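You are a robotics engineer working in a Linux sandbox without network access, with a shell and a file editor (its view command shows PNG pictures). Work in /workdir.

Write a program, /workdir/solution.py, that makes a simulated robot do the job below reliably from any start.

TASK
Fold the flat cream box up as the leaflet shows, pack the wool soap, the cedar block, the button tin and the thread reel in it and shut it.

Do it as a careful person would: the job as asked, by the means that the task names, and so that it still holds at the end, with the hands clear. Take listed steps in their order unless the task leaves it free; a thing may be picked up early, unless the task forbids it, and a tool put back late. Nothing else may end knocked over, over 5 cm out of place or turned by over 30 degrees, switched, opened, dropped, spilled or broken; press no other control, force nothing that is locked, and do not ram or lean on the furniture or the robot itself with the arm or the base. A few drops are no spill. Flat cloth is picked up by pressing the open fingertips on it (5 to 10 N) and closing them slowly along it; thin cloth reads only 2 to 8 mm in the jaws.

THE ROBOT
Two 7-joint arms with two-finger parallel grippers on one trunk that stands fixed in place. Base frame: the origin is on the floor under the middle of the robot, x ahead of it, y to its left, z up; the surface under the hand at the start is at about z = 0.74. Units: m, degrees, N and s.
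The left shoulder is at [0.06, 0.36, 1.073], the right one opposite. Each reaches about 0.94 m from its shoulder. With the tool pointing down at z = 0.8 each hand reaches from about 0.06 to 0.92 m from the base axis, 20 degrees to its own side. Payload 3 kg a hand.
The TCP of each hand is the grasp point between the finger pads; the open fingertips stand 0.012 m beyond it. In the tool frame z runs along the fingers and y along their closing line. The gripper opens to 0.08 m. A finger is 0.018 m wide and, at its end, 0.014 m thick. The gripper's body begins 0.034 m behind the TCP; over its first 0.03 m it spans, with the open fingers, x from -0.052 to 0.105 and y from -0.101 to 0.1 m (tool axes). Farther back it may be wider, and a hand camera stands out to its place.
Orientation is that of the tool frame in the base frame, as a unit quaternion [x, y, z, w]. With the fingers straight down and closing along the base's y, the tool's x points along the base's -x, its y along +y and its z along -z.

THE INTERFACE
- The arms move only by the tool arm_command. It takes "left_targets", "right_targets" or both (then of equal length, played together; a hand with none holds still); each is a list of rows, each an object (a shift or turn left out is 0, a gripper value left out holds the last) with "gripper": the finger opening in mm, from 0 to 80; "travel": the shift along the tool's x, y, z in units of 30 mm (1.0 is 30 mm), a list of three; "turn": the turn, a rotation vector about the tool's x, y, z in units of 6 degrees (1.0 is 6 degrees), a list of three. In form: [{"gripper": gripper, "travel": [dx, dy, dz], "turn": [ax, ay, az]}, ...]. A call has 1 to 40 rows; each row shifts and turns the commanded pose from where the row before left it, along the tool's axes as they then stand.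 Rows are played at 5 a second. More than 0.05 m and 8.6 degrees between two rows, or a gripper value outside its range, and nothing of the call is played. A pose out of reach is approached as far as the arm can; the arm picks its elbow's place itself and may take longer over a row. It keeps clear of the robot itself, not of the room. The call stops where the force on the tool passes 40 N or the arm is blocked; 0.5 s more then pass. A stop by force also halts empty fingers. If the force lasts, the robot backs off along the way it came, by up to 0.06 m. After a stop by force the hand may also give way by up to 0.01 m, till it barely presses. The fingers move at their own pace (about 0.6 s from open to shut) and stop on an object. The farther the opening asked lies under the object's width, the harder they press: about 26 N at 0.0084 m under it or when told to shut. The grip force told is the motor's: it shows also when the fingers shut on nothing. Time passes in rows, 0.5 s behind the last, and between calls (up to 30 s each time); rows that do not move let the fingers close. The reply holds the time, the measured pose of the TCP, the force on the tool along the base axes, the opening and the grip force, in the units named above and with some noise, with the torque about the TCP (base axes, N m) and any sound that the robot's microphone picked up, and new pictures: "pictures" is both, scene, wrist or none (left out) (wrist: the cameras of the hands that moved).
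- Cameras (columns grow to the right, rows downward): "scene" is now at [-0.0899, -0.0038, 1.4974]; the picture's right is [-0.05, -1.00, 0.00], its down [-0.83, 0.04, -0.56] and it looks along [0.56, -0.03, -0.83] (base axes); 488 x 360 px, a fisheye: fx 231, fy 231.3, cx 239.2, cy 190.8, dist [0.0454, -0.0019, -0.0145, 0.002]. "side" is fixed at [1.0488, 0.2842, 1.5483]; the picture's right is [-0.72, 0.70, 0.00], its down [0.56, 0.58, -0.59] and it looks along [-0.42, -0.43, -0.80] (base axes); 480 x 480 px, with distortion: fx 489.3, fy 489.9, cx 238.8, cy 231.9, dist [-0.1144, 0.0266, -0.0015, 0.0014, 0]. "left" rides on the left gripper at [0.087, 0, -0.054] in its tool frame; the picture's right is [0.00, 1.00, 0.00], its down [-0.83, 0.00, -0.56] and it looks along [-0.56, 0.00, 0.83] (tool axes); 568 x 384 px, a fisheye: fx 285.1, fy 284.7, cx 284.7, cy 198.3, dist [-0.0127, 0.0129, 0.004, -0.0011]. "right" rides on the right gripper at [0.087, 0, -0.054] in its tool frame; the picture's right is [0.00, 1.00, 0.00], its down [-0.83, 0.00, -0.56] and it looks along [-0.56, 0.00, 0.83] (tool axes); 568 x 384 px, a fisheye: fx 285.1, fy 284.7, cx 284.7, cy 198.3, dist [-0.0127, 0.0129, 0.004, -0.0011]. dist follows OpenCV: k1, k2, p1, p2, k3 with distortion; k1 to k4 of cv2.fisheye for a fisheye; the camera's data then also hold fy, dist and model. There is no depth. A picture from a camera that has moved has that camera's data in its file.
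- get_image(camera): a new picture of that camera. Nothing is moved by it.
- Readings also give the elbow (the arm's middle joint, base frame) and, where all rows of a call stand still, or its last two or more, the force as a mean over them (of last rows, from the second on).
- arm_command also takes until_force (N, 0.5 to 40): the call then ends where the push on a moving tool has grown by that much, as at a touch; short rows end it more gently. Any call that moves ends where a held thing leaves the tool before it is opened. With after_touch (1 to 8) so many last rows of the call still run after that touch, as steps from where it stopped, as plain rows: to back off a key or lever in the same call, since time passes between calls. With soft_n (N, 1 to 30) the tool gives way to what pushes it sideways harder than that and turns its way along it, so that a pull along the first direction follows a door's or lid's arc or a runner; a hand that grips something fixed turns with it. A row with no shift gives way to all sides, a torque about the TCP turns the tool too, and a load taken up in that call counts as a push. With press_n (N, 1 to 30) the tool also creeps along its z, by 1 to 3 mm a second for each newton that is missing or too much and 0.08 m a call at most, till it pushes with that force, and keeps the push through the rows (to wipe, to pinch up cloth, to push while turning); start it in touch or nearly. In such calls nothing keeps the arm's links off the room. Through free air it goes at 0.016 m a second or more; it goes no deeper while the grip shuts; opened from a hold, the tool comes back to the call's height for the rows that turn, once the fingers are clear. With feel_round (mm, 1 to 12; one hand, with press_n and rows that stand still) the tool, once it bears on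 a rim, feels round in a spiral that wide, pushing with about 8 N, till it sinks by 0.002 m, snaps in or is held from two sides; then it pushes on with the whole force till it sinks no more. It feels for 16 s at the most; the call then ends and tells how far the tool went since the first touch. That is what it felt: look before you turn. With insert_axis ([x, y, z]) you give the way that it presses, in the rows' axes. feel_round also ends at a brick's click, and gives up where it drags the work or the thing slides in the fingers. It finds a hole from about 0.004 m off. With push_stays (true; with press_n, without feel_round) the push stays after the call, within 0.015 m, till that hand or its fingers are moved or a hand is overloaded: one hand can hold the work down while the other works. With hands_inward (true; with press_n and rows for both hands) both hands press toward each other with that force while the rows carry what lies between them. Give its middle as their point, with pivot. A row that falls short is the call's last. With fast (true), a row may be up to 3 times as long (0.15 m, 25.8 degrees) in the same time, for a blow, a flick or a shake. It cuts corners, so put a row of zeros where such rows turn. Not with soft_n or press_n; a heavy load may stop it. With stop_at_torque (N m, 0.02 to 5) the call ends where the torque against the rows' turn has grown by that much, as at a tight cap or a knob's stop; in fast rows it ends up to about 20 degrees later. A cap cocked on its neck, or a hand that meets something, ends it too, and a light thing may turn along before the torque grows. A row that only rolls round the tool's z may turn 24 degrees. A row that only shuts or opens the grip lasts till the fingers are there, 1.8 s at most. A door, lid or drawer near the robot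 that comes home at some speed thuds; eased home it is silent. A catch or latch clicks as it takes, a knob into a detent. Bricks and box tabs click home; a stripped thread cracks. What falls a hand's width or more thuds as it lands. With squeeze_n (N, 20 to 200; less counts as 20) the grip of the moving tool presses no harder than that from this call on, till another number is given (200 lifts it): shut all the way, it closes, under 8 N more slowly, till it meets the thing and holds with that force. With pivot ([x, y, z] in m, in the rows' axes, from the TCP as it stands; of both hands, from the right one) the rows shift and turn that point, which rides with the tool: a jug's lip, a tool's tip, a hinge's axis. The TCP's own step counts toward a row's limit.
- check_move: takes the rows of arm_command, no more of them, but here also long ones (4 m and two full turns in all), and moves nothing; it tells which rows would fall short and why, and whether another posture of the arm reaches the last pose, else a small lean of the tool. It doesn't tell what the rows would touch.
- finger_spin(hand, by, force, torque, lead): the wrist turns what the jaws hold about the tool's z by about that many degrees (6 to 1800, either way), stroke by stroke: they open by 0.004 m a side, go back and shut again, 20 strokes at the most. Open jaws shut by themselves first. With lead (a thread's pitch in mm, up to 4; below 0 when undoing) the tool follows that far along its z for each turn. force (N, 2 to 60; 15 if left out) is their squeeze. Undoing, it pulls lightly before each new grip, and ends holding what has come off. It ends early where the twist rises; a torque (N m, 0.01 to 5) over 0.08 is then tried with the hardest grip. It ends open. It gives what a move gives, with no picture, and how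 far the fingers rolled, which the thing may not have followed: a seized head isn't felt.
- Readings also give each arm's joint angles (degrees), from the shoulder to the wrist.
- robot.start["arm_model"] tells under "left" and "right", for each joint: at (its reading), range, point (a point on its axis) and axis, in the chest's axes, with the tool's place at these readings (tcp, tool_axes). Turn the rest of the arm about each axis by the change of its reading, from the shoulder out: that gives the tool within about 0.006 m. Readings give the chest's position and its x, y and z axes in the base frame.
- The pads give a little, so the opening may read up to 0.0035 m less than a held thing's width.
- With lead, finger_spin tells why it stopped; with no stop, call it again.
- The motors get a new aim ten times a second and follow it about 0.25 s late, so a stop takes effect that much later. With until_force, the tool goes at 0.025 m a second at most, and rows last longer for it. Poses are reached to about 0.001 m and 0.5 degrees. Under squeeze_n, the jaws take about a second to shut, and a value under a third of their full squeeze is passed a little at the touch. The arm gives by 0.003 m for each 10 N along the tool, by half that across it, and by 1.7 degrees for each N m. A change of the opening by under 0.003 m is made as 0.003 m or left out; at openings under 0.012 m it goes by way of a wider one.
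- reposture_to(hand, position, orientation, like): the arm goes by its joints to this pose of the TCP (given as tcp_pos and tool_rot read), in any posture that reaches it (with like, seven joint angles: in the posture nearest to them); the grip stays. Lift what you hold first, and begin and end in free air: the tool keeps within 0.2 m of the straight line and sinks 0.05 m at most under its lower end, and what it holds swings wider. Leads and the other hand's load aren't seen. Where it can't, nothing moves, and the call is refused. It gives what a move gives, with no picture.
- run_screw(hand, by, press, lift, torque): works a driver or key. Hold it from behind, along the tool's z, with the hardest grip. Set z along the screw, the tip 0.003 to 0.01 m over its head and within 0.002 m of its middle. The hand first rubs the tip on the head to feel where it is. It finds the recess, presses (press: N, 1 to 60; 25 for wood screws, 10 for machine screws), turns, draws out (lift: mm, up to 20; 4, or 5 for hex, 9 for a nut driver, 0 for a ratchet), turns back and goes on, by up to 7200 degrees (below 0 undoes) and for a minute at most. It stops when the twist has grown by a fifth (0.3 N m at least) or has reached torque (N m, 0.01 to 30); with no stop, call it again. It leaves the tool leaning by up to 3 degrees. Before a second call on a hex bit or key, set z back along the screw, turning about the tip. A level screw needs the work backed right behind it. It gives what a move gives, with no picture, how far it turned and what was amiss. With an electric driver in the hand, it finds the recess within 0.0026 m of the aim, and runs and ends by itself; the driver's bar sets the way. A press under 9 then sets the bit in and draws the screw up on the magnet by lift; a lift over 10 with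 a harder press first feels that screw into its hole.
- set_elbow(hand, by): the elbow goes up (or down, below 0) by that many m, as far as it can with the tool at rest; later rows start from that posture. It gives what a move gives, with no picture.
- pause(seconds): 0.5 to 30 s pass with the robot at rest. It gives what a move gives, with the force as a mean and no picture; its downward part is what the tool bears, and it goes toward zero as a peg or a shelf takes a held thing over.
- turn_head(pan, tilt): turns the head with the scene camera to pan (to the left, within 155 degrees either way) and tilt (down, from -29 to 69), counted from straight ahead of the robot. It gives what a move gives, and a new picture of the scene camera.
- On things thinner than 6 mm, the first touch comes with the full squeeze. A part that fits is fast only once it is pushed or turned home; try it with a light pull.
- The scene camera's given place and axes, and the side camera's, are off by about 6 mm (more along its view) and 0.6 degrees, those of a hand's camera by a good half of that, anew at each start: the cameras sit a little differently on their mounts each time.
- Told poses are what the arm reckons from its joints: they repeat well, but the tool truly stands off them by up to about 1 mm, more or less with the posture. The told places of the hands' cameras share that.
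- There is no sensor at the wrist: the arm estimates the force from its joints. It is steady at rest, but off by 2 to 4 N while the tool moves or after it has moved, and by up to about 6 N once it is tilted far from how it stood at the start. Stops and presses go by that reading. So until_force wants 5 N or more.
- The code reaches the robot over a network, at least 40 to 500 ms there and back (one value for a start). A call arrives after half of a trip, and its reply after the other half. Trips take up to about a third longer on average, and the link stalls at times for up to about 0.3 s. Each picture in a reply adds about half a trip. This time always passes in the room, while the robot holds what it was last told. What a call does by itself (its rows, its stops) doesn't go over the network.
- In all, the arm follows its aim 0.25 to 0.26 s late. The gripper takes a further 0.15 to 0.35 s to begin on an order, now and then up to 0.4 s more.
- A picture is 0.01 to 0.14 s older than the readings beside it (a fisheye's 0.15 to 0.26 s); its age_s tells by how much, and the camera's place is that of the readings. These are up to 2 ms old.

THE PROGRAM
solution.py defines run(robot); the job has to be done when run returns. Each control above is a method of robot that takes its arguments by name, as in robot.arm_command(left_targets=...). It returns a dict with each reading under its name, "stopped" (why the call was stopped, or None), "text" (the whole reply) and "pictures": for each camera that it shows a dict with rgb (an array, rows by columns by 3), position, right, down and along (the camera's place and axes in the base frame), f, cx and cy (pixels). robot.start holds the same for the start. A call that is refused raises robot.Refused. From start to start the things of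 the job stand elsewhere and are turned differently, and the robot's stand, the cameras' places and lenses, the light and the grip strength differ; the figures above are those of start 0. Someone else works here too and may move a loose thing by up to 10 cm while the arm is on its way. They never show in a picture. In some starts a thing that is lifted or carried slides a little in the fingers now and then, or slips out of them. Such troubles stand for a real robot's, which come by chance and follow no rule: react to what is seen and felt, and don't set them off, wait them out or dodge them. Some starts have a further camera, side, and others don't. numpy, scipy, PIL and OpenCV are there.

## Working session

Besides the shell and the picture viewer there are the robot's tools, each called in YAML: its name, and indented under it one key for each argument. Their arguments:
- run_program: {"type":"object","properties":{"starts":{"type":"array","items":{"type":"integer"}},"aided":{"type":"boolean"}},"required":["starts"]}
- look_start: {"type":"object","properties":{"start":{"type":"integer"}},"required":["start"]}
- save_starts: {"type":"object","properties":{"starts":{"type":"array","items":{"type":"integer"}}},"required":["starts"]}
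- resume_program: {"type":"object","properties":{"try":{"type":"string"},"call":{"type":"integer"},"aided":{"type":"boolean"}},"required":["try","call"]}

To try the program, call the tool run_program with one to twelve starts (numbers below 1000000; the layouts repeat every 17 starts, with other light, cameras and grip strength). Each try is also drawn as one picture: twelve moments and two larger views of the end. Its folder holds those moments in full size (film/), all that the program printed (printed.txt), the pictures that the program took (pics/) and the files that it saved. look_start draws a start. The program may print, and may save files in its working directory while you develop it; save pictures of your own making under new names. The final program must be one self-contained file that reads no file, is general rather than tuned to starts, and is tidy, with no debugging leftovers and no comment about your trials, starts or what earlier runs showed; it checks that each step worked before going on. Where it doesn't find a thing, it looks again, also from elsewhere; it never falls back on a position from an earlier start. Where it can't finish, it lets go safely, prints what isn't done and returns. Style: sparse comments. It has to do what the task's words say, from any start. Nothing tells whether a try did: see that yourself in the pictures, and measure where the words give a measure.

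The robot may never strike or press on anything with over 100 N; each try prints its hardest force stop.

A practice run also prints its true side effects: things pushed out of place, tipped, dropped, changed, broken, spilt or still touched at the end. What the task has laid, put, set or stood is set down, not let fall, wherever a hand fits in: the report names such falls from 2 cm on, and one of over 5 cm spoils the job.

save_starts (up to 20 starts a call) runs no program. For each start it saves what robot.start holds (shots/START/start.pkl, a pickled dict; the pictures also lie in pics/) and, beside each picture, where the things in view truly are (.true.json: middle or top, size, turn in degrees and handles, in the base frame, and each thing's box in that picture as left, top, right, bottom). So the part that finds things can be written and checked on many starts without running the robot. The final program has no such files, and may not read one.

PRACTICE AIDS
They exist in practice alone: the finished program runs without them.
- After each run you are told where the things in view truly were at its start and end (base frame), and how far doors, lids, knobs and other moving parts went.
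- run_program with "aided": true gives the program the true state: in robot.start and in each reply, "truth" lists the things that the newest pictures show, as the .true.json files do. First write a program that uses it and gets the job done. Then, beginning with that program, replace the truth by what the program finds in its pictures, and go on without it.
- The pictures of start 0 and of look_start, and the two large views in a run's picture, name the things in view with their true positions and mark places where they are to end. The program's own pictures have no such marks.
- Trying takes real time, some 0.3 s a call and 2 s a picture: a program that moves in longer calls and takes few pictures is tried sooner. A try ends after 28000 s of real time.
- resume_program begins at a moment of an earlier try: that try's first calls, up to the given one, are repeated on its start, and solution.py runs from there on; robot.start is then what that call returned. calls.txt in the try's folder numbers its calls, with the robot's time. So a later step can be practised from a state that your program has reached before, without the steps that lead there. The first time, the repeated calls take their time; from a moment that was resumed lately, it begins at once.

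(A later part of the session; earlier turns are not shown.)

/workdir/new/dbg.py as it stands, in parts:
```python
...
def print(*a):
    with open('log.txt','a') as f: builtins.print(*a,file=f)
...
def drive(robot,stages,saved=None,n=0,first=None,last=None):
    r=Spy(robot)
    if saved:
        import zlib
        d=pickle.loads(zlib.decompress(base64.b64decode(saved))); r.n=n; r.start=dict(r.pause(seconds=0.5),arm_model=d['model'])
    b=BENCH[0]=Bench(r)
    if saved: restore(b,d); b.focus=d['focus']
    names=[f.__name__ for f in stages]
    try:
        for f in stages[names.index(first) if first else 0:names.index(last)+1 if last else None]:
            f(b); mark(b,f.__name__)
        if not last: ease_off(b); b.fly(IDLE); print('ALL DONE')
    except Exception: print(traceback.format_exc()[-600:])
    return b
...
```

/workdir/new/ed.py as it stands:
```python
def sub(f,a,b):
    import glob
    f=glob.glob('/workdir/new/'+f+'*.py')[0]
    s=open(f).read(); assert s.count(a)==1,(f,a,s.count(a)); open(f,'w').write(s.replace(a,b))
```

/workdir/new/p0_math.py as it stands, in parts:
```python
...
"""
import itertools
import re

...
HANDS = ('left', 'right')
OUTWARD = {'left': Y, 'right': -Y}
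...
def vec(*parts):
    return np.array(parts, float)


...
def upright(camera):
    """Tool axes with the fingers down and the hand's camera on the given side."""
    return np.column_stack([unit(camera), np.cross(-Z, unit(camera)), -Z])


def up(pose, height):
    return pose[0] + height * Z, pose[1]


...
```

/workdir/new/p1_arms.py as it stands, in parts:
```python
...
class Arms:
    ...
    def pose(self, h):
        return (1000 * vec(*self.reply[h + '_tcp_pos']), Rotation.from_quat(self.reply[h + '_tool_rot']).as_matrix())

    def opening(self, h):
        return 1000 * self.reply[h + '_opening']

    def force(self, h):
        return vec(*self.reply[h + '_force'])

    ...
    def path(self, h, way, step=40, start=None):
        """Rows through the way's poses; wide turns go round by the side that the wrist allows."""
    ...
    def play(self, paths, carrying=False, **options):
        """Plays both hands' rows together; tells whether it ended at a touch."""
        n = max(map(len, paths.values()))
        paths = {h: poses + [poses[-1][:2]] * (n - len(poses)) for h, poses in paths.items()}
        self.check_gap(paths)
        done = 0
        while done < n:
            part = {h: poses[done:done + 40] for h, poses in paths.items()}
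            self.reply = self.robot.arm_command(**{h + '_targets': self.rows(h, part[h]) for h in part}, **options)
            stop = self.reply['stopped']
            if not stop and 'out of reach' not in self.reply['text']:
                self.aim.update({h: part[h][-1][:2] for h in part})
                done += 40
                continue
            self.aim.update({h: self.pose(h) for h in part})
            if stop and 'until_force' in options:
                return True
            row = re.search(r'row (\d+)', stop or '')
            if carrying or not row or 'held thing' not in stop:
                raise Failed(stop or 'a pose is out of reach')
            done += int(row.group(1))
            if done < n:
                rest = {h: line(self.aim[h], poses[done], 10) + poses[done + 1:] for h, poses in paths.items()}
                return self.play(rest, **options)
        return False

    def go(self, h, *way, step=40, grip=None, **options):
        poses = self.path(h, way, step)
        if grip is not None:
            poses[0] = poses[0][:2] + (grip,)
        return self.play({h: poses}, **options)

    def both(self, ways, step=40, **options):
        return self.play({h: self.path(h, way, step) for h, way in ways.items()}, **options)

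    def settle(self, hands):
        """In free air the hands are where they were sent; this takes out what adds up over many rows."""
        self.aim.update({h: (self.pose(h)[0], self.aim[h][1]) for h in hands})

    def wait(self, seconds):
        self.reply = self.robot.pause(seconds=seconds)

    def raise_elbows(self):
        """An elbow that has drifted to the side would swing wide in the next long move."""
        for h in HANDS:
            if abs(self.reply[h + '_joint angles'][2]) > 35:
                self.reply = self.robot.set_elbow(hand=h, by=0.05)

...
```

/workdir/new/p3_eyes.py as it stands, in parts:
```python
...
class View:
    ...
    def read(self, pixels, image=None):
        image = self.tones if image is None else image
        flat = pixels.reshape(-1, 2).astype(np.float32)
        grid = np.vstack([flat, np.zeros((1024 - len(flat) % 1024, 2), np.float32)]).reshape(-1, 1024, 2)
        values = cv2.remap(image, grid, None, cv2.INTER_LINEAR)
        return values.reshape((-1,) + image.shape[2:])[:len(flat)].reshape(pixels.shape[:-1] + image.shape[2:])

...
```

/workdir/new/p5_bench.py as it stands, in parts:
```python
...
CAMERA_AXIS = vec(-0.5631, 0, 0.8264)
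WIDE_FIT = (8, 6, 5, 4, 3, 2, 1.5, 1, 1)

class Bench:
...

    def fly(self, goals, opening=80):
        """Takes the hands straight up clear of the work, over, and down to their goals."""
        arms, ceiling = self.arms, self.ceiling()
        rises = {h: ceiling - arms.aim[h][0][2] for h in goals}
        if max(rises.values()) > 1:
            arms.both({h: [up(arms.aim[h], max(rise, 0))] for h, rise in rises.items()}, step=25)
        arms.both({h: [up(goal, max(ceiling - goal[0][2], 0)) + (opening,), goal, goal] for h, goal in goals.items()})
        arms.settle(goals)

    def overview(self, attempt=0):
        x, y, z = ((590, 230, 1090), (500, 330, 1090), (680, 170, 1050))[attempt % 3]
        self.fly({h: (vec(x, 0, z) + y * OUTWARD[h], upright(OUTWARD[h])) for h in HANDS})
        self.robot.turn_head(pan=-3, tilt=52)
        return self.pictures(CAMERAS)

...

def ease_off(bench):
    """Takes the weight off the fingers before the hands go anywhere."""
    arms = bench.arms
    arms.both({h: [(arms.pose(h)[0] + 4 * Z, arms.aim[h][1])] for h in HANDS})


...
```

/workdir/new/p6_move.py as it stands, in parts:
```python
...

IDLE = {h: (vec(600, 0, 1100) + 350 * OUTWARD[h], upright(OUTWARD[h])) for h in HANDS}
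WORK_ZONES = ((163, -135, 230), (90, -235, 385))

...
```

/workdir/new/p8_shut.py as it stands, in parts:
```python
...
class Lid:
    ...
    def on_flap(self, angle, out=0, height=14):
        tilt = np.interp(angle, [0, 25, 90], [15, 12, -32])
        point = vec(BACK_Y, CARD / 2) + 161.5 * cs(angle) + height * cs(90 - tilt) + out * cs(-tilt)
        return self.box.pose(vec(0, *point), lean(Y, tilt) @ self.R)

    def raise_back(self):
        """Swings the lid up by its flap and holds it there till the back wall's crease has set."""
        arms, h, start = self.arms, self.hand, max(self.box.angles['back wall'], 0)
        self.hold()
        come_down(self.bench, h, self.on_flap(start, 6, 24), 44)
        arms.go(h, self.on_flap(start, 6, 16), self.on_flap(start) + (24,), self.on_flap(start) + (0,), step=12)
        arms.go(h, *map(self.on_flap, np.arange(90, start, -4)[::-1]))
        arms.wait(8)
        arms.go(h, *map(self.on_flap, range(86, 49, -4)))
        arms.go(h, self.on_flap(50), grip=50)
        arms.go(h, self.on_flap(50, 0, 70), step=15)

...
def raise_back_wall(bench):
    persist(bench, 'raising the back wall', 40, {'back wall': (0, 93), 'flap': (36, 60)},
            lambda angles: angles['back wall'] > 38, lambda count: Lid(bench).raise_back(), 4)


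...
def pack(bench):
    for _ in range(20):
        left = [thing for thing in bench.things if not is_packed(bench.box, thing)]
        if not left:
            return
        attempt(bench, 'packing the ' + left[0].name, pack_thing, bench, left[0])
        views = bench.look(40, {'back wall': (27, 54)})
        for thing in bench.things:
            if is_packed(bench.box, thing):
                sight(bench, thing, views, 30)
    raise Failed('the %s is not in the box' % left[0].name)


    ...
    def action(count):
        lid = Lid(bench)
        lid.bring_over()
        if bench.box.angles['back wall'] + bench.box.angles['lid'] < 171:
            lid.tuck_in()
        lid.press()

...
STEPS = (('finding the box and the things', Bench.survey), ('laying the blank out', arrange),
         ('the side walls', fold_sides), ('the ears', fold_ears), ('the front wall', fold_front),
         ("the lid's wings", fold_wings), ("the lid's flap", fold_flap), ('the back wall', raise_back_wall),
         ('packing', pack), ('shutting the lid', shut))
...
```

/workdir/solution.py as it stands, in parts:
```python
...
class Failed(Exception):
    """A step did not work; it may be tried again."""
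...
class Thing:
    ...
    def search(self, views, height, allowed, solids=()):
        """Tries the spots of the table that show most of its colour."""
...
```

```bash
cd /workdir/new; ./sm 4
```

```text
23:24:02
=== 102_start24
  survey 22 near 336 left 244 foot -268 | 
  arrange 69  | 34 tin l90/0/11 412,186 off 0,0 e 0,0,0,0; 48 reel r270/0/11 400,-25 off 0,-1 e 0,-1,0,0
  fold_sides 110  | 91 Rside=88; 110 Lside=86
  fold_ears 148  | 128 Rside=82 Rbe=89 Lside=81 Lbe=89; 148 Rside=90 Rfe=90 Lside=86 Lfe=90
  fold_front 193  | 165 front=13; H183; H184; NOTE 185 click, click; 193 front=89 rim=86(81) inner=80(98)
  fold_wings 250  | NOTE 210 right hand out of reach, approached as far as the arm can: row 1; 212 Rwing=4; 231 Rwing=93; 250 Lwing=96
  fold_flap 270  | NOTE 268 right hand out of reach, approached as far as the arm can: row 1; 270 flap=50
   NOTE 280 right hand out of reach, approached as far as the arm can: row 22 (row 22: the arm would meet the other arm; short by 0.0; raising the back wall: a pose is out of reach; ", line 221, in both; return self.play({h: self.path(h, way, step) for h, way in ways.items()}, **options); ~~~~~~~~~^^^^^^^^^^^^^^^^^^^^^^^^^^^^^^^^^^^^^^^^^^^^^^^^^^^^^^^^^^^^^^^^^^^^; File "solution.py", line 1701, in play; try: r=_play(a,{h:p[i:i+k] for h,p in paths.items()},carrying,**o); ~~~~~^^^^^^^^^^^^^^^^^^^^^^^^^^^^^^^^^^^^^^^^^^^^^^^^^^^^^^; File "solution.py", line 192, in play; self.check_gap(paths); ~~~~~~~~~~~~~~^^^^^^^; File "solution.py", line 186, in check_gap; raise Failed('the hands would meet'); <run_path>.Failed: the hands would meet; 
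=== 102_start25
  survey 22 near 288 left 192 foot -309 | 
  arrange 33  | 
  fold_sides 75  | NOTE 54 left hand out of reach, approached as far as the arm can: row 1; 56 Rside=87; 75 Lside=87
  fold_ears 113  | 93 Rside=81 Rbe=89 Lside=80 Lbe=90; 113 Rside=88 Rfe=91 Lside=86 Lfe=90
  fold_front 161  | 130 front=13; H147; H149; NOTE 153 click, click; 161 front=90 rim=82 inner=84(99)
  fold_wings 219  | NOTE 178 right hand out of reach, approached as far as the arm can: row 1; 180 Rwing=8; NOTE 198 right hand out of reach, approached as far as the arm can: row 1; 200 Rwing=93; 219 Lwing=101
  fold_flap 239  | NOTE 237 right hand out of reach, approached as far as the arm can: row 1; 239 flap=54
   NOTE 241 right hand out of reach, approached as far as the arm can: row 1; NOTE 250 right hand out of reach, approached as far as the arm can: row 22 (row 22: the arm would meet the other arm; short by 0.0; raising the back wall: a pose is out of reach; ", line 221, in both; return self.play({h: self.path(h, way, step) for h, way in ways.items()}, **options); ~~~~~~~~~^^^^^^^^^^^^^^^^^^^^^^^^^^^^^^^^^^^^^^^^^^^^^^^^^^^^^^^^^^^^^^^^^^^^; File "solution.py", line 1701, in play; try: r=_play(a,{h:p[i:i+k] for h,p in paths.items()},carrying,**o); ~~~~~^^^^^^^^^^^^^^^^^^^^^^^^^^^^^^^^^^^^^^^^^^^^^^^^^^^^^^; File "solution.py", line 192, in play; self.check_gap(paths); ~~~~~~~~~~~~~~^^^^^^^; File "solution.py", line 186, in check_gap; raise Failed('the hands would meet'); <run_path>.Failed: the hands would meet; 
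=== 102_start27
  survey 22 near 336 left 100 foot -451 | 
  arrange 77  | 34 tin r270/0/11 403,-47 off 0,0 e 0,0,0,0; 48 reel r270/0/11 447,-125 off 0,0 e 1,1,0,0; 61 ag0.16 ERR[-22.9, 4.7]; 61 ag0.11 ERR[-26.0, 12.5]; 61 ag0.17 ERR[-22.8, 1.6]
  fold_sides 118  | 99 Rside=87; 118 Lside=87
  fold_ears 156  | 136 Rside=81 Rbe=90 Lside=80 Lbe=90; 156 Rside=88 Rfe=90 Lside=87 Lfe=91
  fold_front 205  | STOP 168 stopped in row 1 (right hand):  40 N ; NOTE 172 left hand out of reach, approached as far as the arm can: row 1; 174 front=13; H191; H192; H193; NOTE 197 click, click; 205 front=89 rim=83 inner=95(99)
  fold_wings 264  | NOTE 222 right hand out of reach, approached as far as the arm can: row 1; 224 Rwing=7; NOTE 242 right hand out of reach, approached as far as the arm can: row 1; 244 Rwing=94; NOTE 262 right hand out of reach, approached as far as the arm can: row 1; 264 Lwing=98
  fold_flap 284  | NOTE 282 right hand out of reach, approached as far as the arm can: row 1; 284 flap=50
   STOP 293 stopped in row 3 (left hand):  40 N ; 298 back=0 flap=52; NOTE 305 right hand out of reach, approached as far as the arm can: row 23 (row 23: the arm would meet the other arm; short by 0.0; raising the back wall: a pose is out of reach; ", line 221, in both; return self.play({h: self.path(h, way, step) for h, way in ways.items()}, **options); ~~~~~~~~~^^^^^^^^^^^^^^^^^^^^^^^^^^^^^^^^^^^^^^^^^^^^^^^^^^^^^^^^^^^^^^^^^^^^; File "solution.py", line 1701, in play; try: r=_play(a,{h:p[i:i+k] for h,p in paths.items()},carrying,**o); ~~~~~^^^^^^^^^^^^^^^^^^^^^^^^^^^^^^^^^^^^^^^^^^^^^^^^^^^^^^; File "solution.py", line 192, in play; self.check_gap(paths); ~~~~~~~~~~~~~~^^^^^^^; File "solution.py", line 186, in check_gap; raise Failed('the hands would meet'); <run_path>.Failed: the hands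 would meet; 
=== 102_start35
  survey 22 near 332 left 196 foot -350 | 
  arrange 77  | 34 tin l90/0/11 419,98 off 1,0 e 1,0,0,0; 48 reel r270/0/11 424,-132 off 0,0 e 0,0,0,0; 61 ag0.12 ERR[-29.4, 0.3]; 61 ag0.02 ERR[-21.2, 15.3]; 61 ag0.15 ERR[-32.3, -1.4]
  fold_sides 118  | 99 Rside=88; 118 Lside=87
  fold_ears 156  | 136 Rside=82 Rbe=90 Lside=80 Lbe=90; 156 Rside=90 Rfe=90 Lside=87 Lfe=92
  fold_front 203  | 173 front=13; H190; NOTE 195 click, click; 203 front=89 rim=88(80) inner=79(99)
  fold_wings 262  | NOTE 220 right hand out of reach, approached as far as the arm can: row 1; 222 Rwing=3; NOTE 240 right hand out of reach, approached as far as the arm can: row 1; 242 Rwing=94; NOTE 260 right hand out of reach, approached as far as the arm can: row 1; 262 Lwing=96
  fold_flap 282  | NOTE 280 right hand out of reach, approached as far as the arm can: row 1; 282 flap=52
  raise_back_wall 301  | 301 back=44 flap=41
   314 soap r0/-29/49 836,-43 off -1,0 e -1,-1,0,0; ", line 221, in both; return self.play({h: self.path(h, way, step) for h, way in ways.items()}, **options); ~~~~~~~~~^^^^^^^^^^^^^^^^^^^^^^^^^^^^^^^^^^^^^^^^^^^^^^^^^^^^^^^^^^^^^^^^^^^^; File "solution.py", line 1701, in play; try: r=_play(a,{h:p[i:i+k] for h,p in paths.items()},carrying,**o); ~~~~~^^^^^^^^^^^^^^^^^^^^^^^^^^^^^^^^^^^^^^^^^^^^^^^^^^^^^^; File "solution.py", line 192, in play; self.check_gap(paths); ~~~~~~~~~~~~~~^^^^^^^; File "solution.py", line 186, in check_gap; raise Failed('the hands would meet'); <run_path>.Failed: the hands would meet; 
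```

```bash
cd /workdir/runs; grep "NOTE 280" 102_start24/log.txt; tail -6 102_start24/trace.txt; tail -4 102_start35/trace.txt; grep -B1 -A2 "raise_back<" 100_start23/trace.txt | tail -9; awk '$1>=166&&$1<=169||$1>=291&&$1<=293' 102_start27/trace.txt
```

```text
   NOTE 280 right hand out of reach, approached as far as the arm can: row 22 (row 22: the arm would meet the other arm; short by 0.009 m and 2.0 degrees)
277 510 come_down<raise_back l F[0 4 19] R[1.1 240.1 79 ] lag[1 -0.1 0.9] F[-1 -1 1] g44 e-293
278 512 come_down<raise_back l F[0 3 19] R[-0.3 240 31 ] lag[-0.4 -0.2 -0.1] F[-1 0 2] g44 e-283
279 514 raise_back<<lambda> l F[0 3 19] R[-0.3 232 15.8] lag[-0.4 0.2 0.8] F[0 1 2] g2 e-278
280 519 raise_back<<lambda> l F[-1 3 18] R[-0.7 79.9 174.7] lag[0 0 0] F[1 2 1] g2 e-162
281 520 ease_off<attempt L[-1.3 -58.4 51.9] lag[-0.8 0.3 -0.1] F[0 3 1] g70 R[-0.6 79.6 177.7] lag[0.1 -0.3 -0.9] F[0 -1 -2] g2 e-163
281 520 fly<look L[-1.3 -58.4 51.9] lag[-0.8 0.3 -0.1] F[0 3 1] g70 R[-0.6 79.6 177.7] lag[0.1 -0.3 -0.9] F[0 -1 -2] g2 e-163
313 628 carry<carry R[-133.5 -62.8 79.1] lag[-1.6 -0.9 1 ] F[0 -2 2] g80 e-208
315 630 ease_off<attempt L[-22.3 -296 352.2] lag[0.1 0.3 -0.2] F[1 0 -1] g80 R[-135 -64.1 84.5] lag[-1.5 -1.3 1.4] F[-1 0 2] g80 e-209
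316 632 fly<look L[-22.5 -296 352.2] lag[-0.1 0.3 -0.2] F[1 0 -0] g80 R[-135.5 -62.9 185.4] lag[-2 -0.1 1.4] F[-1 -2 2] g80 e-227
316 632 fly<look L[-22.5 -296 352.2] lag[-0.1 0.3 -0.2] F[1 0 -0] g80 R[-135.5 -62.9 185.4] lag[-2 -0.1 1.4] F[-1 -2 2] g80 e-227
280 499 come_down<raise_back l F[0 0 20] R[-0.4 239.8 31.8] lag[-0.4 -0.3 0.7] F[-1 0 0] g44 e-403
281 501 raise_back<<lambda> l F[0 0 19] R[-0.3 232.4 15.7] lag[-0.3 0.7 0.7] F[-1 1 -0] g2 e-396
282 506 raise_back<<lambda> l F[2 0 20] R[-1.2 59.6 175.5] lag[-1.3 0.4 0.7] F[-1 1 -0] g2 e-225
284 518 raise_back<<lambda> l F[2 0 19] R[-0.5 169.7 140.2] lag[-0.4 0.5 1.1] F[0 -1 -1] g2 e-327
285 519 raise_back<<lambda> l F[2 0 19] R[-0.3 169.9 140 ] lag[-0.3 0.7 0.9] F[-1 -1 -0] g50 e-327
286 520 raise_back<<lambda> l F[3 -1 20] R[-1 164.9 196 ] lag[-1 0.5 1.1] F[-2 0 -0] g50 e-326
287 521 ease_off<attempt L[1.8 -59.1 50.8] lag[0.9 -0.2 -1 ] F[0 0 0] g70 R[-2.3 164.7 200.6] lag[-1.3 -0.2 0.6] F[-1 0 -1] g50 e-326
288 523 fly<look L[2 -58.7 140.3] lag[1.1 0.2 -0.5] F[-2 2 0] g70 R[-2.2 164.7 200.4] lag[-1.2 -0.2 0.4] F[-1 -1 -1] g50 e-326
166 299 lift<action L[-0.1 -186.1 0.9] lag[-0.5 -2.3 0 ] F[-1 -5 -0] g44 r F[0 2 18] e-335
167 301 lift<action L[-0.2 -163.2 50.9] lag[-0.5 -0.9 0.3] F[-2 -2 -2] g44 r F[0 2 18] e-335
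168 302 lift<action L[0.2 -168.3 49 ] lag[0 0 0] F[0 0 -0] g44 e-335
169 303 ease_off<attempt L[0.1 -168.2 52.7] lag[-0.1 0.1 -0.3] F[-1 0 -1] g44 R[-1.9 45 20.3] lag[-1.8 0.4 9.3] F[-1 -2 -2] g0 e-337
291 530 come_down<raise_back l F[-2 1 18] R[-0.3 240.6 78.2] lag[-0.2 0.5 0 ] F[-1 -2 -1] g44 e-347
292 532 come_down<raise_back l F[-2 0 19] R[-0.5 240.3 30.6] lag[-0.4 0.2 -0.6] F[0 0 -1] g44 e-348
293 534 raise_back<<lambda> R[-0.8 231.9 14.4] lag[0 0 0] F[0 0 -2] g24 e-345
```

```bash
cd /workdir/runs; ls 102_start24/film | tail -3; python3 -c "
from PIL import Image
Image.open('102_start24/film.png').crop((0,600,1280,1000)).save('/tmp/s.png')"
```

```text
09_342s.png
10_432s.png
11_520s.png
```

View /tmp/s.png

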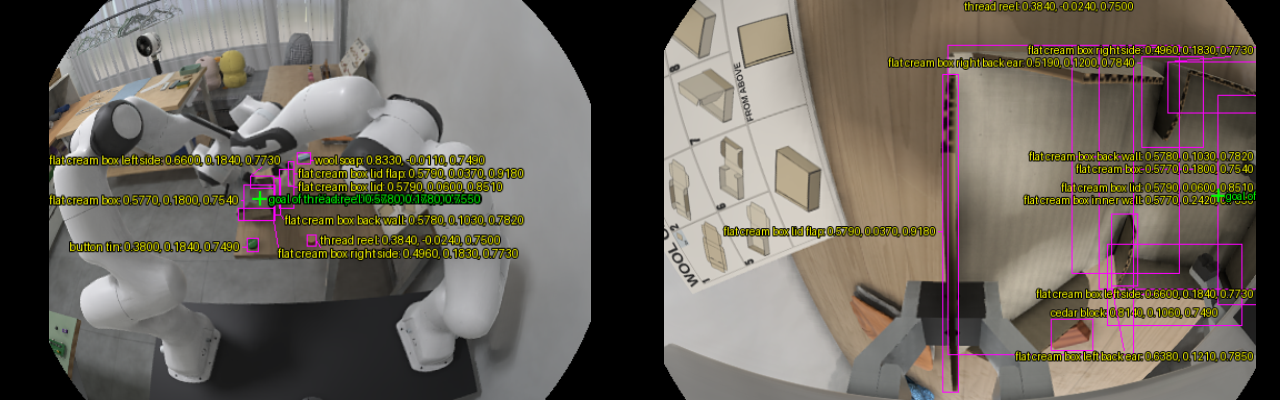

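```bash
cd /workdir/new; grep -c "let_go" p?_*.py | tr '\n' ' '; python3 - <<'E'
from ed import sub
sub('p1',"if abs(self.reply[h + '_joint angles'][2]) > 35:","if 1000 * OUTWARD[h] @ self.reply[h + '_elbow'] > 372:")
sub('p1',"self.aim.update({h: self.pose(h) for h in part})","self.aim.update({h: self.pose(h) for h in (HANDS if stop else part)})")
sub('p6',"IDLE = {h: (vec(600, 0, 1100) + 350 * OUTWARD[h], upright(OUTWARD[h])) for h in HANDS}\n","")
sub('p5',"WIDE_FIT = (8","IDLE = {h: (vec(600, 0, 1100) + 350 * OUTWARD[h], upright(OUTWARD[h])) for h in HANDS}\nWIDE_FIT = (8")
s=open('p5_bench.py').read()
a=s.index('    def fly('); b=s.index('    def overview')
s=s[:a]+'''    def fly(self, goals):
        """Takes the open hands up clear of the work, over, and down to their goals; round by the sides if need be."""
        def rises():
            return {h: max(ceiling - arms.aim[h][0][2], 0) for h in HANDS}

        arms, ceiling = self.arms, self.ceiling()
        ways = {h: [up(goal, max(ceiling - goal[0][2], 0)) + (80,), goal, goal] for h, goal in goals.items()}
        try:
            if max(rises().values()) > 1:
                arms.both({h: [up(arms.aim[h], rise)] for h, rise in rises().items()}, step=25)
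            arms.both(ways)
        except Failed:
            with contextlib.suppress(Failed):
                arms.both({h: [up(arms.aim[h], max(rises().values()))] for h in HANDS}, step=15)
            with contextlib.suppress(Failed):
                arms.both({h: [IDLE[h]] for h in HANDS}, step=25)
            arms.both(ways)
        arms.settle(HANDS)

'''+s[b:]
a=s.index('def ease_off')
s=s[:a]+'''def ease_off(bench, let_go=False):
    """Takes the weight off the fingers before the hands go anywhere."""
    arms = bench.arms
    with contextlib.suppress(Failed):
        if let_go:
            arms.both({h: [arms.aim[h] + (arms.opening(h) + 16,)] for h in HANDS})
        arms.both({h: [(arms.pose(h)[0] + 4 * Z, arms.aim[h][1])] for h in HANDS})


def attempt(bench, what, action, *arguments):
    try:
        action(*arguments)
        ease_off(bench)
    except Failed as trouble:
        print('%s: %s' % (what, trouble))
        ease_off(bench, let_go=True)


'''
open('p5_bench.py','w').write(s)
sub('p0',"import itertools\n","import contextlib\nimport itertools\n")
sub('p8',"""        arms.go(h, *map(self.on_flap, np.arange(90, start, -4)[::-1]))
        arms.wait(8)
        arms.go(h, *map(self.on_flap, range(86, 49, -4)))
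""","""        arms.go(h, *map(self.on_flap, np.linspace(start, 70, 18)))
        top = 70
        while top < 90 and arms.reaches(h, self.on_flap(top + 4)):
            top += 4
            arms.go(h, self.on_flap(top))
        arms.wait(8)
        arms.go(h, *map(self.on_flap, range(top - 4, 49, -4)))
""")
sub('p8',"angles['back wall'] > 38","angles['back wall'] > 30")
sub('p8',"{'back wall': (27, 54)}","{'back wall': (21, 54)}")
E
grep -rn "check_move" ../dev/*.py | head -5 | cut -c1-220; grep -rh "would fall short\|reach" ../runs/0[0-3]*/printed.txt 2>/dev/null | sort | uniq -c | sort -rn | head -5 | cut -c1-300
```

```text
p0_math.py:0 p1_arms.py:0 p2_model.py:0 p3_eyes.py:0 p4_find.py:0 p5_bench.py:0 p6_move.py:0 p7_fold.py:0 p8_shut.py:0 ../dev/e4.py:14:    r=robot.check_move(right_targets=rows); print(r)
../dev/e4.py:23:        r=robot.check_move(right_targets=rows); print(tilt,x,r['text'])
../dev/f4.py:5:    return b.r.check_move(**{h+'_targets':b.rows(b.aim[h],v) for h,v in paths.items()})['text']
../dev/lib1.py:86:        text=s.r.check_move(**{h+'_targets':s.rows(s.aim[h],w+w[-1:]*(n-len(w))) for h,w in ways.items()})['text']
../dev/x2.py:14:                    rep=robot.check_move(**{W+'_targets':b.rows(b.aim[W],[up(Pw,0.05),Pw]),H+'_targets':b.rows(b.aim[H],[Ph,Ph])})
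      1 right hand out of reach, approached as far as the arm can: row 3 (row 3: the arm is stretched; short by 0.006 m and 0.0 degrees)
```

```bash
cd /workdir/new; python3 - <<'E'
from ed import sub
sub('p8',"""        while top < 90 and arms.reaches(h, self.on_flap(top + 4)):
            top += 4
            arms.go(h, self.on_flap(top))
""","""        with contextlib.suppress(OutOfReach):
            while top < 90:
                arms.go(h, self.on_flap(top + 4))
                top += 4
""")
sub('p8',"range(top - 4, 49, -4)","range(top - 4, 47, -4)")
sub('p0','''def vec(''','''class OutOfReach(Failed):
    pass


def vec(''')
sub('p1',"""            if stop and 'until_force' in options:
                return True
            row = re.search(r'row (\\d+)', stop or '')
""","""            if not stop:
                raise OutOfReach('a pose is out of reach')
            if 'until_force' in options:
                return True
            row = re.search(r'row (\\d+)', stop)
""")
sub('p1',"raise Failed(stop or 'a pose is out of reach')","raise Failed(stop)")
sub('p8',"        ease_off(bench)\n        bench.fly(IDLE)","        bench.fly(IDLE)")
E
sed -i 's/if not last: ease_off(b); b.fly/if not last: b.fly/; s/format_exc()\[-600:\]/format_exc().split("\\n")[-2], [f.name for f in traceback.extract_tb(__import__("sys").exc_info()[2])]/' dbg.py; ./bld; python3 -m pyflakes ../solution.py 2>&1 | head
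```

```text
python3.13: No module named pyflakes
```

run_program:
  starts: [41,52]
  aided: true

```text
start 41: the program ran to its end; ended at 697 s after 415 calls; force stops 0; side effects: none; picture: runs/103_start41/film.png
truly, at the start (base frame, m): flat cream box middle [0.593, 0.107, 0.741], turned -180.0 degrees; wool soap middle [0.833, -0.011, 0.749], turned 116.0 degrees; flat cream box inside top [0.593, 0.105, 0.743], turned -180.0 degrees; cedar block middle [0.814, 0.106, 0.749], turned -40.0 degrees; button tin middle [0.41, 0.187, 0.749], turned -52.0 degrees; thread reel middle [0.399, -0.024, 0.75], turned 178.0 degrees; flat cream box inner wall middle [0.592, 0.239, 0.741], turned to -0.0 degrees (shut 90.0, open 0.0); flat cream box wall top middle [0.592, 0.216, 0.741], turned to -0.0 degrees (shut 90.0, open 0.0); box leaflet middle [0.584, -0.37, 0.873], turned -174.0 degrees; flat cream box front wall middle [0.592, 0.193, 0.741], turned to -0.0 degrees (shut 90.0, open 0.0); flat cream box right front ear middle [0.491, 0.194, 0.741], turned to 0.0 degrees (shut 90.0, open 0.0); flat cream box left front ear middle [0.693, 0.195, 0.741], turned to 0.0 degrees (shut 90.0, open 0.0); flat cream box lid flap middle [0.595, -0.137, 0.741], turned to 0.0 degrees (shut 90.0, open 0.0); flat cream box lid middle [0.594, -0.06, 0.741], turned to -0.0 degrees (shut 90.0, open 0.0); flat cream box right lid wing middle [0.503, -0.063, 0.741], turned to 0.0 degrees (shut 90.0, open 0.0); flat cream box left lid wing middle [0.685, -0.062, 0.741], turned to 0.0 degrees (shut 90.0, open 0.0)
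truly, at the end (base frame, m): flat cream box middle [0.575, 0.118, 0.741], turned -180.0 degrees; wool soap middle [0.54, 0.127, 0.752], turned 180.0 degrees; flat cream box inside top [0.575, 0.117, 0.743], turned -180.0 degrees; cedar block middle [0.62, 0.131, 0.77], turned -92.0 degrees; button tin middle [0.379, 0.188, 0.749], turned -52.0 degrees; thread reel middle [0.384, -0.023, 0.75], turned 178.0 degrees; flat cream box lid flap middle [0.575, -0.078, 0.856], turned to 44.9 degrees (shut 90.0, open 0.0); flat cream box lid middle [0.575, -0.028, 0.803], turned to 0.5 degrees (shut 90.0, open 0.0); flat cream box right lid wing middle [0.499, -0.021, 0.816], turned to 94.8 degrees (shut 90.0, open 0.0); flat cream box left lid wing middle [0.65, -0.02, 0.816], turned to 96.3 degrees (shut 90.0, open 0.0); flat cream box wall top middle [0.574, 0.182, 0.781], turned to 81.3 degrees (shut 90.0, open 0.0); flat cream box inner wall middle [0.574, 0.178, 0.762], turned to 97.6 degrees (shut 90.0, open 0.0); flat cream box front wall middle [0.574, 0.185, 0.761], turned to 89.3 degrees (shut 90.0, open 0.0); flat cream box left front ear middle [0.632, 0.182, 0.762], turned to 89.5 degrees (shut 90.0, open 0.0); flat cream box right front ear middle [0.518, 0.182, 0.76], turned to 89.5 degrees (shut 90.0, open 0.0); flat cream box back wall middle [0.575, 0.036, 0.754], turned to 37.7 degrees (shut 90.0, open 0.0)
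truly, parts that move: flat cream box inner wall turns from 90 (shut) to 0 (open) degrees: -0 at the start, -0 to 101.5 on the way, 97.6 at the end; flat cream box wall top turns from 90 (shut) to 0 (open) degrees: -0 at the start, -0 to 98.9 on the way, 81.3 at the end; flat cream box front wall turns from 90 (shut) to 0 (open) degrees: -0 at the start, -0 to 90.8 on the way, 89.3 at the end; flat cream box right front ear turns from 90 (shut) to 0 (open) degrees: 0 at the start, -59.5 to 158.3 on the way, 89.5 at the end; flat cream box left front ear turns from 90 (shut) to 0 (open) degrees: 0 at the start, -29.7 to 156.8 on the way, 89.5 at the end; flat cream box lid flap turns from 90 (shut) to 0 (open) degrees: 0 at the start, 0 to 97.4 on the way, 44.9 at the end; flat cream box lid turns from 90 (shut) to 0 (open) degrees: -0 at the start, -0 to 12.9 on the way, 0.5 at the end; flat cream box right lid wing turns from 90 (shut) to 0 (open) degrees: 0 at the start, 0 to 158.8 on the way, 94.8 at the end

start 52: the program ran to its end; ended at 835 s after 414 calls; force stops 0; side effects: none; picture: runs/103_start52/film.png
truly, at the start (base frame, m): flat cream box middle [0.626, -0.014, 0.741], turned -172.0 degrees; wool soap middle [0.839, -0.043, 0.749], turned 42.0 degrees; flat cream box inside top [0.627, -0.015, 0.743], turned -172.0 degrees; cedar block middle [0.793, 0.032, 0.749], turned -13.0 degrees; button tin middle [0.42, 0.098, 0.749], turned 77.0 degrees; thread reel middle [0.426, -0.133, 0.75], turned 128.0 degrees; box leaflet middle [0.614, -0.45, 0.873], turned -171.0 degrees; flat cream box right lid wing middle [0.559, -0.194, 0.741], turned to 0.0 degrees (shut 90.0, open 0.0); flat cream box inner wall middle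 [0.609, 0.117, 0.741], turned to 0.0 degrees (shut 90.0, open 0.0); flat cream box lid flap middle [0.659, -0.255, 0.741], turned to 0.0 degrees (shut 90.0, open 0.0); flat cream box lid middle [0.649, -0.18, 0.741], turned to -0.0 degrees (shut 90.0, open 0.0); flat cream box wall top middle [0.612, 0.094, 0.741], turned to -0.0 degrees (shut 90.0, open 0.0); flat cream box right back ear middle [0.538, -0.112, 0.741], turned to 0.0 degrees (shut 90.0, open 0.0); flat cream box right front ear middle [0.515, 0.059, 0.741], turned to -0.0 degrees (shut 90.0, open 0.0); flat cream box front wall middle [0.615, 0.072, 0.741], turned to -0.0 degrees (shut 90.0, open 0.0); flat cream box back wall middle [0.638, -0.099, 0.741], turned to -0.0 degrees (shut 90.0, open 0.0)
truly, at the end (base frame, m): flat cream box middle [0.577, 0.032, 0.741], turned -180.0 degrees; wool soap middle [0.541, 0.04, 0.752], turned 0.0 degrees; flat cream box inside top [0.577, 0.031, 0.743], turned -180.0 degrees; cedar block middle [0.613, 0.044, 0.752], turned 1.0 degrees; button tin middle [0.609, -0.001, 0.752], turned 48.0 degrees; thread reel middle [0.544, -0.004, 0.753], turned 69.0 degrees; box leaflet middle [0.614, -0.45, 0.873], turned -171.0 degrees; flat cream box wall top middle [0.576, 0.096, 0.781], turned to 80.0 degrees (shut 90.0, open 0.0); flat cream box front wall middle [0.576, 0.099, 0.761], turned to 89.3 degrees (shut 90.0, open 0.0); flat cream box left front ear middle [0.634, 0.096, 0.761], turned to 89.5 degrees (shut 90.0, open 0.0); flat cream box inner wall middle [0.576, 0.092, 0.762], turned to 98.8 degrees (shut 90.0, open 0.0); flat cream box lid flap middle [0.576, 0.088, 0.766], turned to 86.1 degrees (shut 90.0, open 0.0); flat cream box right front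 ear middle [0.519, 0.095, 0.761], turned to 89.5 degrees (shut 90.0, open 0.0)
truly, parts that move: flat cream box right lid wing turns from 90 (shut) to 0 (open) degrees: 0 at the start, 0 to 159 on the way, 94.2 at the end; flat cream box inner wall turns from 90 (shut) to 0 (open) degrees: 0 at the start, -0.4 to 109.2 on the way, 98.8 at the end; flat cream box lid flap turns from 90 (shut) to 0 (open) degrees: 0 at the start, 0 to 104.5 on the way, 86.1 at the end; flat cream box lid turns from 90 (shut) to 0 (open) degrees: -0 at the start, -0.1 to 93.1 on the way, 93.1 at the end; flat cream box wall top turns from 90 (shut) to 0 (open) degrees: -0 at the start, -0.8 to 98.3 on the way, 80 at the end; flat cream box right back ear turns from 90 (shut) to 0 (open) degrees: 0 at the start, -45.4 to 155.7 on the way, 89.2 at the end; flat cream box right front ear turns from 90 (shut) to 0 (open) degrees: -0 at the start, -45.5 to 155.9 on the way, 89.5 at the end; flat cream box front wall turns from 90 (shut) to 0 (open) degrees: -0 at the start, -0 to 89.9 on the way, 89.3 at the end
```

```bash
cd /workdir/new; ./sm 2
```

```text
23:45:03
=== 103_start41
  survey 22 near 332 left 244 foot -268 | 
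  arrange 69  | 34 tin l90/0/10 411,187 off 0,-1 e 1,-1,0,0; 48 reel r270/0/10 398,-23 off 0,0 e 0,-1,0,0
  fold_sides 110  | 91 Rside=90; 110 Lside=86
  fold_ears 148  | 128 Rside=83 Rbe=89 Lside=82 Lbe=90; 148 Rside=92 Rfe=91 Lside=87 Lfe=90
  fold_front 193  | 165 front=14; H182; H183; NOTE 185 click, click; 193 front=89 rim=87(81) inner=94(98)
  fold_wings 234  | 215 Rwing=94; 234 Lwing=96
  fold_flap 254  | 254 flap=52
  raise_back_wall 277  | NOTE 268 right hand out of reach, approached as far as the arm can: row 1 (row 1: the arm would meet the other arm; short by 0.005; 277 back=39 flap=43
   289 soap l195/-29/28 832,-11 off 1,0 e -1,0,-1,0; 294 back=39; 306 soap l180/0/49 745,188 off 1,0 e 0,-0,0,0; 311 back=39; 323 block l0/10/49 811,105 off 26,3 e 21,2,-78,90; 328 back=39; 330 block l270/0/49 641,133 off -125,-86 e -5,-29,4,90; 335 back=39; packing the cedar block: there is no way to move the cedar block; 340 back=39; packing the cedar block: there is no way to move the cedar block; 345 back=39; packing the cedar block: there is no way to move the cedar block; 350 back=39; 400 back=39; packing the cedar block: there is no way to move the cedar block; 405 back=39; packing the cedar block: there is no way to move the cedar block; 410 back=39; packing the cedar block: there is no way to move the cedar block; 415 back=39; <run_path>.Failed: the cedar block is not in the box ['drive', 'pack']
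=== 103_start52
  survey 22 near 332 left 120 foot -354 | 
  arrange 77  | 34 tin l90/0/11 420,95 off 0,2 e 0,1,0,0; 48 reel r270/0/11 424,-136 off 0,-1 e 0,0,0,0; 61 ag0.10 ERR[-28.6, -1.6]; 61 ag0.09 ERR[-23.9, 0.2]; 61 ag0.14 ERR[-32.7, -1.7]
  fold_sides 118  | 99 Rside=88; 118 Lside=87
  fold_ears 156  | 136 Rside=83 Rbe=91 Lside=81 Lbe=89; 156 Rside=89 Rfe=90 Lside=87 Lfe=91
  fold_front 218  | 173 front=3 inner=-4(-0); 187 front=14; H205; H206; NOTE 210 click, click; 218 front=90 rim=86(80) inner=77(99)
  fold_wings 260  | NOTE 239 right hand out of reach, approached as far as the arm can: row 1; 241 Rwing=94; 260 Lwing=97
  fold_flap 279  | 279 flap=52
  raise_back_wall 303  | 303 back=43 flap=45
  pack 389  | 316 soap r345/-19/28 835,-47 off -1,-1 e 1,-1,-2,0; 321 back=42; 333 soap r0/0/49 743,-57 off 1,-1 e 0,-1,0,0; 338 back=42; 350 block l180/-19/49 790,30 off 1,0 e 1,0,2,0; 355 back=42; 367 tin l120/0/49 380,78 off 2,-1 e 0,-1,0,0; 372 back=42; 384 reel l150/0/49 384,-137 off 0,-1 e -0,-2,0,0; 389 back=42
  shut 413  | 413 back=89 lid=92 flap=45(86)
   ALL DONE
```

```bash
cd /workdir/runs; awk '$1>=312&&$1<=331' 103_start41/trace.txt | cut -c1-130; grep -E "look (311|328|335)|carry 3[23]|NOTE 3|STOP 3" 103_start41/log.txt | cut -c1-220;  python3 - <<'E'
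from PIL import Image
import glob,os
P=sorted(glob.glob('103_start41/pics/*.png')); n=[int(os.path.basename(p)[:3]) for p in P]
S=[i for i,k in enumerate(n) if k>290 and k-1 not in n and k+1 not in n]
fs=[P[S[4]],P[S[5]],P[S[5]+1],P[S[5]+2]]; print(fs)
W=Image.new('RGB',(2*568,2*384))
for k,f in enumerate(fs): W.paste(Image.open(f),(568*(k%2),384*(k//2)))
W.save('/tmp/s.png')
E
```

```text
312 592 fly<carry L[-221.8 5.2 85.7] lag[0.3 0.9 0.6] F[0 -1 -0] g80 R[-23.5 469.5 347.3] lag[-0.6 1.5 -0.5] F[0 4 -0] g80 e-351
314 594 carry<carry L[-231.5 9.2 38.1] lag[0 -0.4 0.3] F[-1 0 1] g54 e-351
315 596 carry<carry L[-236.5 13.1 6.7] lag[-0.6 0 0.4] F[0 0 0] g54 e-351
316 597 carry<carry L[-236.5 13 6.5] lag[-0.6 -0.1 0.2] F[0 0 -0] g31 e-351
317 599 carry<carry L[-235.7 12.9 55.7] lag[0.2 -0.2 0.2] F[-2 -1 0] g31 e-351
318 602 carry<carry L[-37.6 -12.4 55.6] lag[-0.2 -0.4 0.1] F[-2 0 -0] g31 e-351
319 603 carry<carry L[-37.4 -12.2 55.1] lag[0 0 0] F[-2 0 0] g31 e-351
320 604 carry<carry L[-37.6 -12.2 55.1] lag[-0.2 0 0 ] F[-2 0 -0] g40 e-351
321 606 carry<carry L[-23.5 -12.7 133.6] lag[-0.1 -0.4 -0.3] F[0 0 -1] g40 e-351
322 607 carry<carry L[-23.5 -12.7 133.6] lag[-0.1 -0.4 -0.3] F[0 0 -1] g80 e-351
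324 608 ease_off<attempt L[-23.4 -12.9 138 ] lag[0.1 -0.2 0.4] F[0 1 -1] g80 R[-23.4 469.2 351.1] lag[0.1 0 -0.1] F[1 1 -2] g80 e-
325 610 fly<look L[-24.1 -13.1 171.2] lag[-0.6 -0.4 0.2] F[-1 -1 -0] g80 R[-23.6 469.2 351.1] lag[-0.1 0 -0.1] F[-1 3 -1] g80 e-35
326 613 fly<look L[-0.3 -59.5 180.8] lag[-0.3 0.5 0 ] F[-1 0 -1] g80 R[0.5 140.7 180.2] lag[0.4 0.6 -0.6] F[1 1 -2] g80 e-318
329 618 fly<carry L[-67.3 -16.1 88.3] lag[-0.6 -0.8 0.3] F[-1 0 0] g80 R[-24.5 467.6 348.9] lag[-0.5 -0.1 1.1] F[0 1 0] g80 e-352
331 619 ease_off<attempt L[-67.3 -15.8 91.6] lag[0 0.3 -0.7] F[-1 0 0] g80 R[-24.8 467.1 352.8] lag[-0.3 -0.5 -0.1] F[0 0 -1] g80 
  look 311 ag=0.75 at [579.3 118.2 740.2] 179.7 err [ 0.3 -0.8] -0.3 back=39(38)
  carry 323 cedar block left turn 0 tilt 10 lift 49 2 [811. 105.] -> [615.3 130.1] off [26.  3.] err (array([21.3,  2.1]), -78, 90)
  look 328 ag=0.74 at [574.6 117.6 740.2] 180.2 err [-0.4 -0.4] 0.2 back=39(38)
  carry 330 cedar block left turn 270 tilt 0 lift 49 2 [641.3 133.1] -> [740. 188.] off [-124.7  -85.9] err (array([ -4.7, -28.9]), 4, 90)
  look 335 ag=0.73 at [574.3 117.5 740.2] 180.2 err [-0.7 -0.5] 0.2 back=39(38)
['103_start41/pics/357_left.png', '103_start41/pics/367_left.png', '103_start41/pics/372_left.png', '103_start41/pics/373_right.png']
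```

View /tmp/s.png

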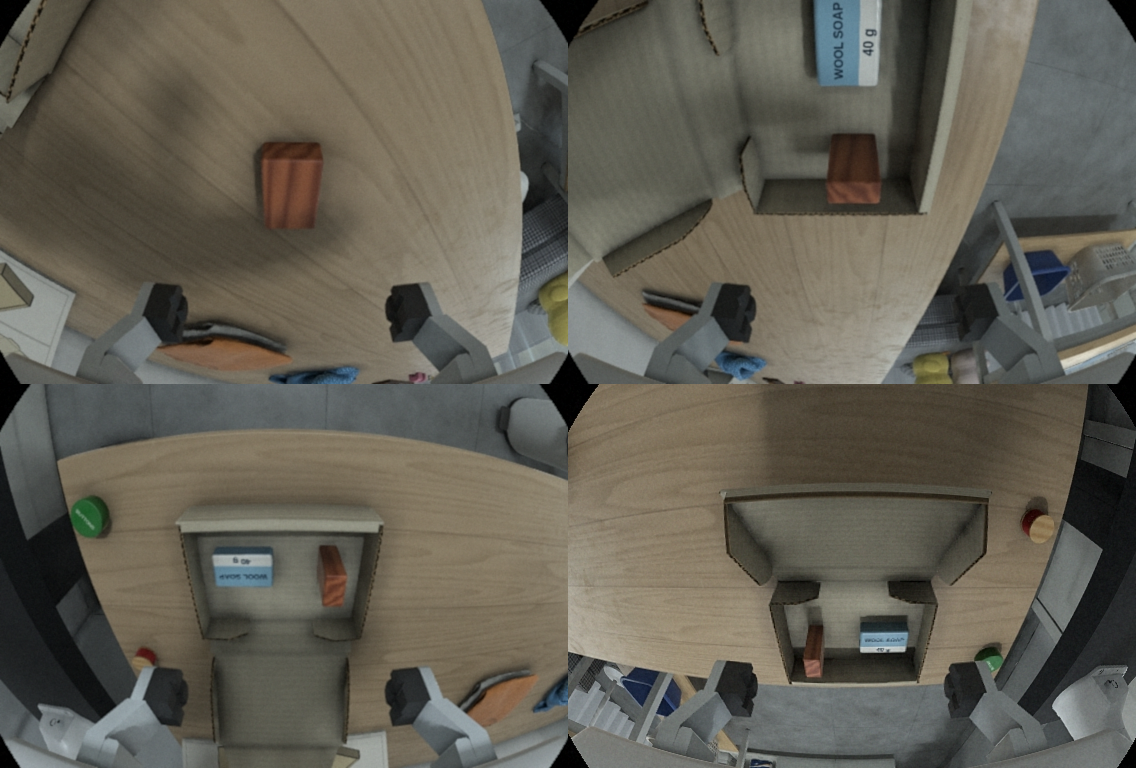

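```bash
cd /workdir/new; cat > extra.py <<'E'
STAGES=[s for _,s in STEPS]
def exp(b):
    a=b.arms
    def p(t):
        b.robot.get_image(camera='left'); T=b.robot.fresh.get('cedar block'); print(t,a.pose('left')[0],a.force('left'),a.opening('left'),T and (1000*vec(*T['centre'])-a.pose('left')[0],T['yaw'],T['tilt']), b.robot.fresh.get('flat cream box',{}).get('centre'))
    p('start')
    for k in range(3):
        r=a.go('left',(a.aim['left'][0]*(1,1,0)+760*Z,a.aim['left'][1]),step=5,until_force=8); print(r,a.reply['stopped']); p('down')
STAGES.append(exp)
E
cp ../runs/103_start41/state_277.pkl ../runs/103_start41/state_318.pkl; ./bld 103_start41 318 exp exp
```

```text
(no output)
```

resume_program:
  try: "103_start41"
  call: 318
  aided: true

```text
start 41: the program ran to its end; ended at 607 s after 8 calls; force stops 0; side effects: cb cedar is still touched; picture: runs/104_start41/film.png
truly, at the start (base frame, m): flat cream box middle [0.593, 0.107, 0.741], turned -180.0 degrees; wool soap middle [0.833, -0.011, 0.749], turned 116.0 degrees; flat cream box inside top [0.593, 0.105, 0.743], turned -180.0 degrees; cedar block middle [0.814, 0.106, 0.749], turned -40.0 degrees; button tin middle [0.41, 0.187, 0.749], turned -52.0 degrees; thread reel middle [0.399, -0.024, 0.75], turned 178.0 degrees; flat cream box inner wall middle [0.592, 0.239, 0.741], turned to -0.0 degrees (shut 90.0, open 0.0); flat cream box wall top middle [0.592, 0.216, 0.741], turned to -0.0 degrees (shut 90.0, open 0.0); box leaflet middle [0.584, -0.37, 0.873], turned -174.0 degrees; flat cream box front wall middle [0.592, 0.193, 0.741], turned to -0.0 degrees (shut 90.0, open 0.0); flat cream box right front ear middle [0.491, 0.194, 0.741], turned to 0.0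 degrees (shut 90.0, open 0.0); flat cream box left front ear middle [0.693, 0.195, 0.741], turned to 0.0 degrees (shut 90.0, open 0.0); flat cream box lid flap middle [0.595, -0.137, 0.741], turned to 0.0 degrees (shut 90.0, open 0.0); flat cream box lid middle [0.594, -0.06, 0.741], turned to -0.0 degrees (shut 90.0, open 0.0); flat cream box right lid wing middle [0.503, -0.063, 0.741], turned to 0.0 degrees (shut 90.0, open 0.0); flat cream box left lid wing middle [0.685, -0.062, 0.741], turned to 0.0 degrees (shut 90.0, open 0.0)
truly, at the end (base frame, m): flat cream box middle [0.575, 0.118, 0.741], turned -180.0 degrees; wool soap middle [0.54, 0.127, 0.752], turned 180.0 degrees; flat cream box inside top [0.575, 0.117, 0.743], turned -180.0 degrees; cedar block middle [0.619, 0.13, 0.77], turned -173.0 degrees; button tin middle [0.379, 0.188, 0.749], turned -52.0 degrees; thread reel middle [0.384, -0.023, 0.75], turned 178.0 degrees; flat cream box left side middle [0.657, 0.119, 0.761], turned to 88.3 degrees (shut 90.0, open 0.0); flat cream box wall top middle [0.574, 0.182, 0.781], turned to 81.3 degrees (shut 90.0, open 0.0); flat cream box left front ear middle [0.632, 0.182, 0.761], turned to 89.5 degrees (shut 90.0, open 0.0); flat cream box inner wall middle [0.574, 0.178, 0.762], turned to 97.6 degrees (shut 90.0, open 0.0); flat cream box front wall middle [0.574, 0.185, 0.761], turned to 89.3 degrees (shut 90.0, open 0.0); flat cream box left back ear middle [0.635, 0.055, 0.761], turned to 88.0 degrees (shut 90.0, open 0.0); flat cream box back wall middle [0.575, 0.036, 0.753], turned to 37.7 degrees (shut 90.0, open 0.0); flat cream box right front ear middle [0.518, 0.182, 0.76], turned to 89.5 degrees (shut 90.0, open 0.0); flat cream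 box right side middle [0.494, 0.118, 0.761], turned to 91.7 degrees (shut 90.0, open 0.0); flat cream box right back ear middle [0.516, 0.054, 0.76], turned to 88.1 degrees (shut 90.0, open 0.0)
truly, parts that move: flat cream box inner wall turns from 90 (shut) to 0 (open) degrees: -0 at the start, -0 to 101.5 on the way, 97.6 at the end; flat cream box wall top turns from 90 (shut) to 0 (open) degrees: -0 at the start, -0 to 98.9 on the way, 81.3 at the end; flat cream box front wall turns from 90 (shut) to 0 (open) degrees: -0 at the start, -0 to 90.8 on the way, 89.3 at the end; flat cream box right front ear turns from 90 (shut) to 0 (open) degrees: 0 at the start, -59.5 to 158.3 on the way, 89.5 at the end; flat cream box left front ear turns from 90 (shut) to 0 (open) degrees: 0 at the start, -29.7 to 156.8 on the way, 89.5 at the end; flat cream box lid flap turns from 90 (shut) to 0 (open) degrees: 0 at the start, 0 to 97.4 on the way, 44.9 at the end; flat cream box lid turns from 90 (shut) to 0 (open) degrees: -0 at the start, -0 to 12.9 on the way, 0.5 at the end; flat cream box right lid wing turns from 90 (shut) to 0 (open) degrees: 0 at the start, 0 to 158.8 on the way, 94.8 at the end
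```

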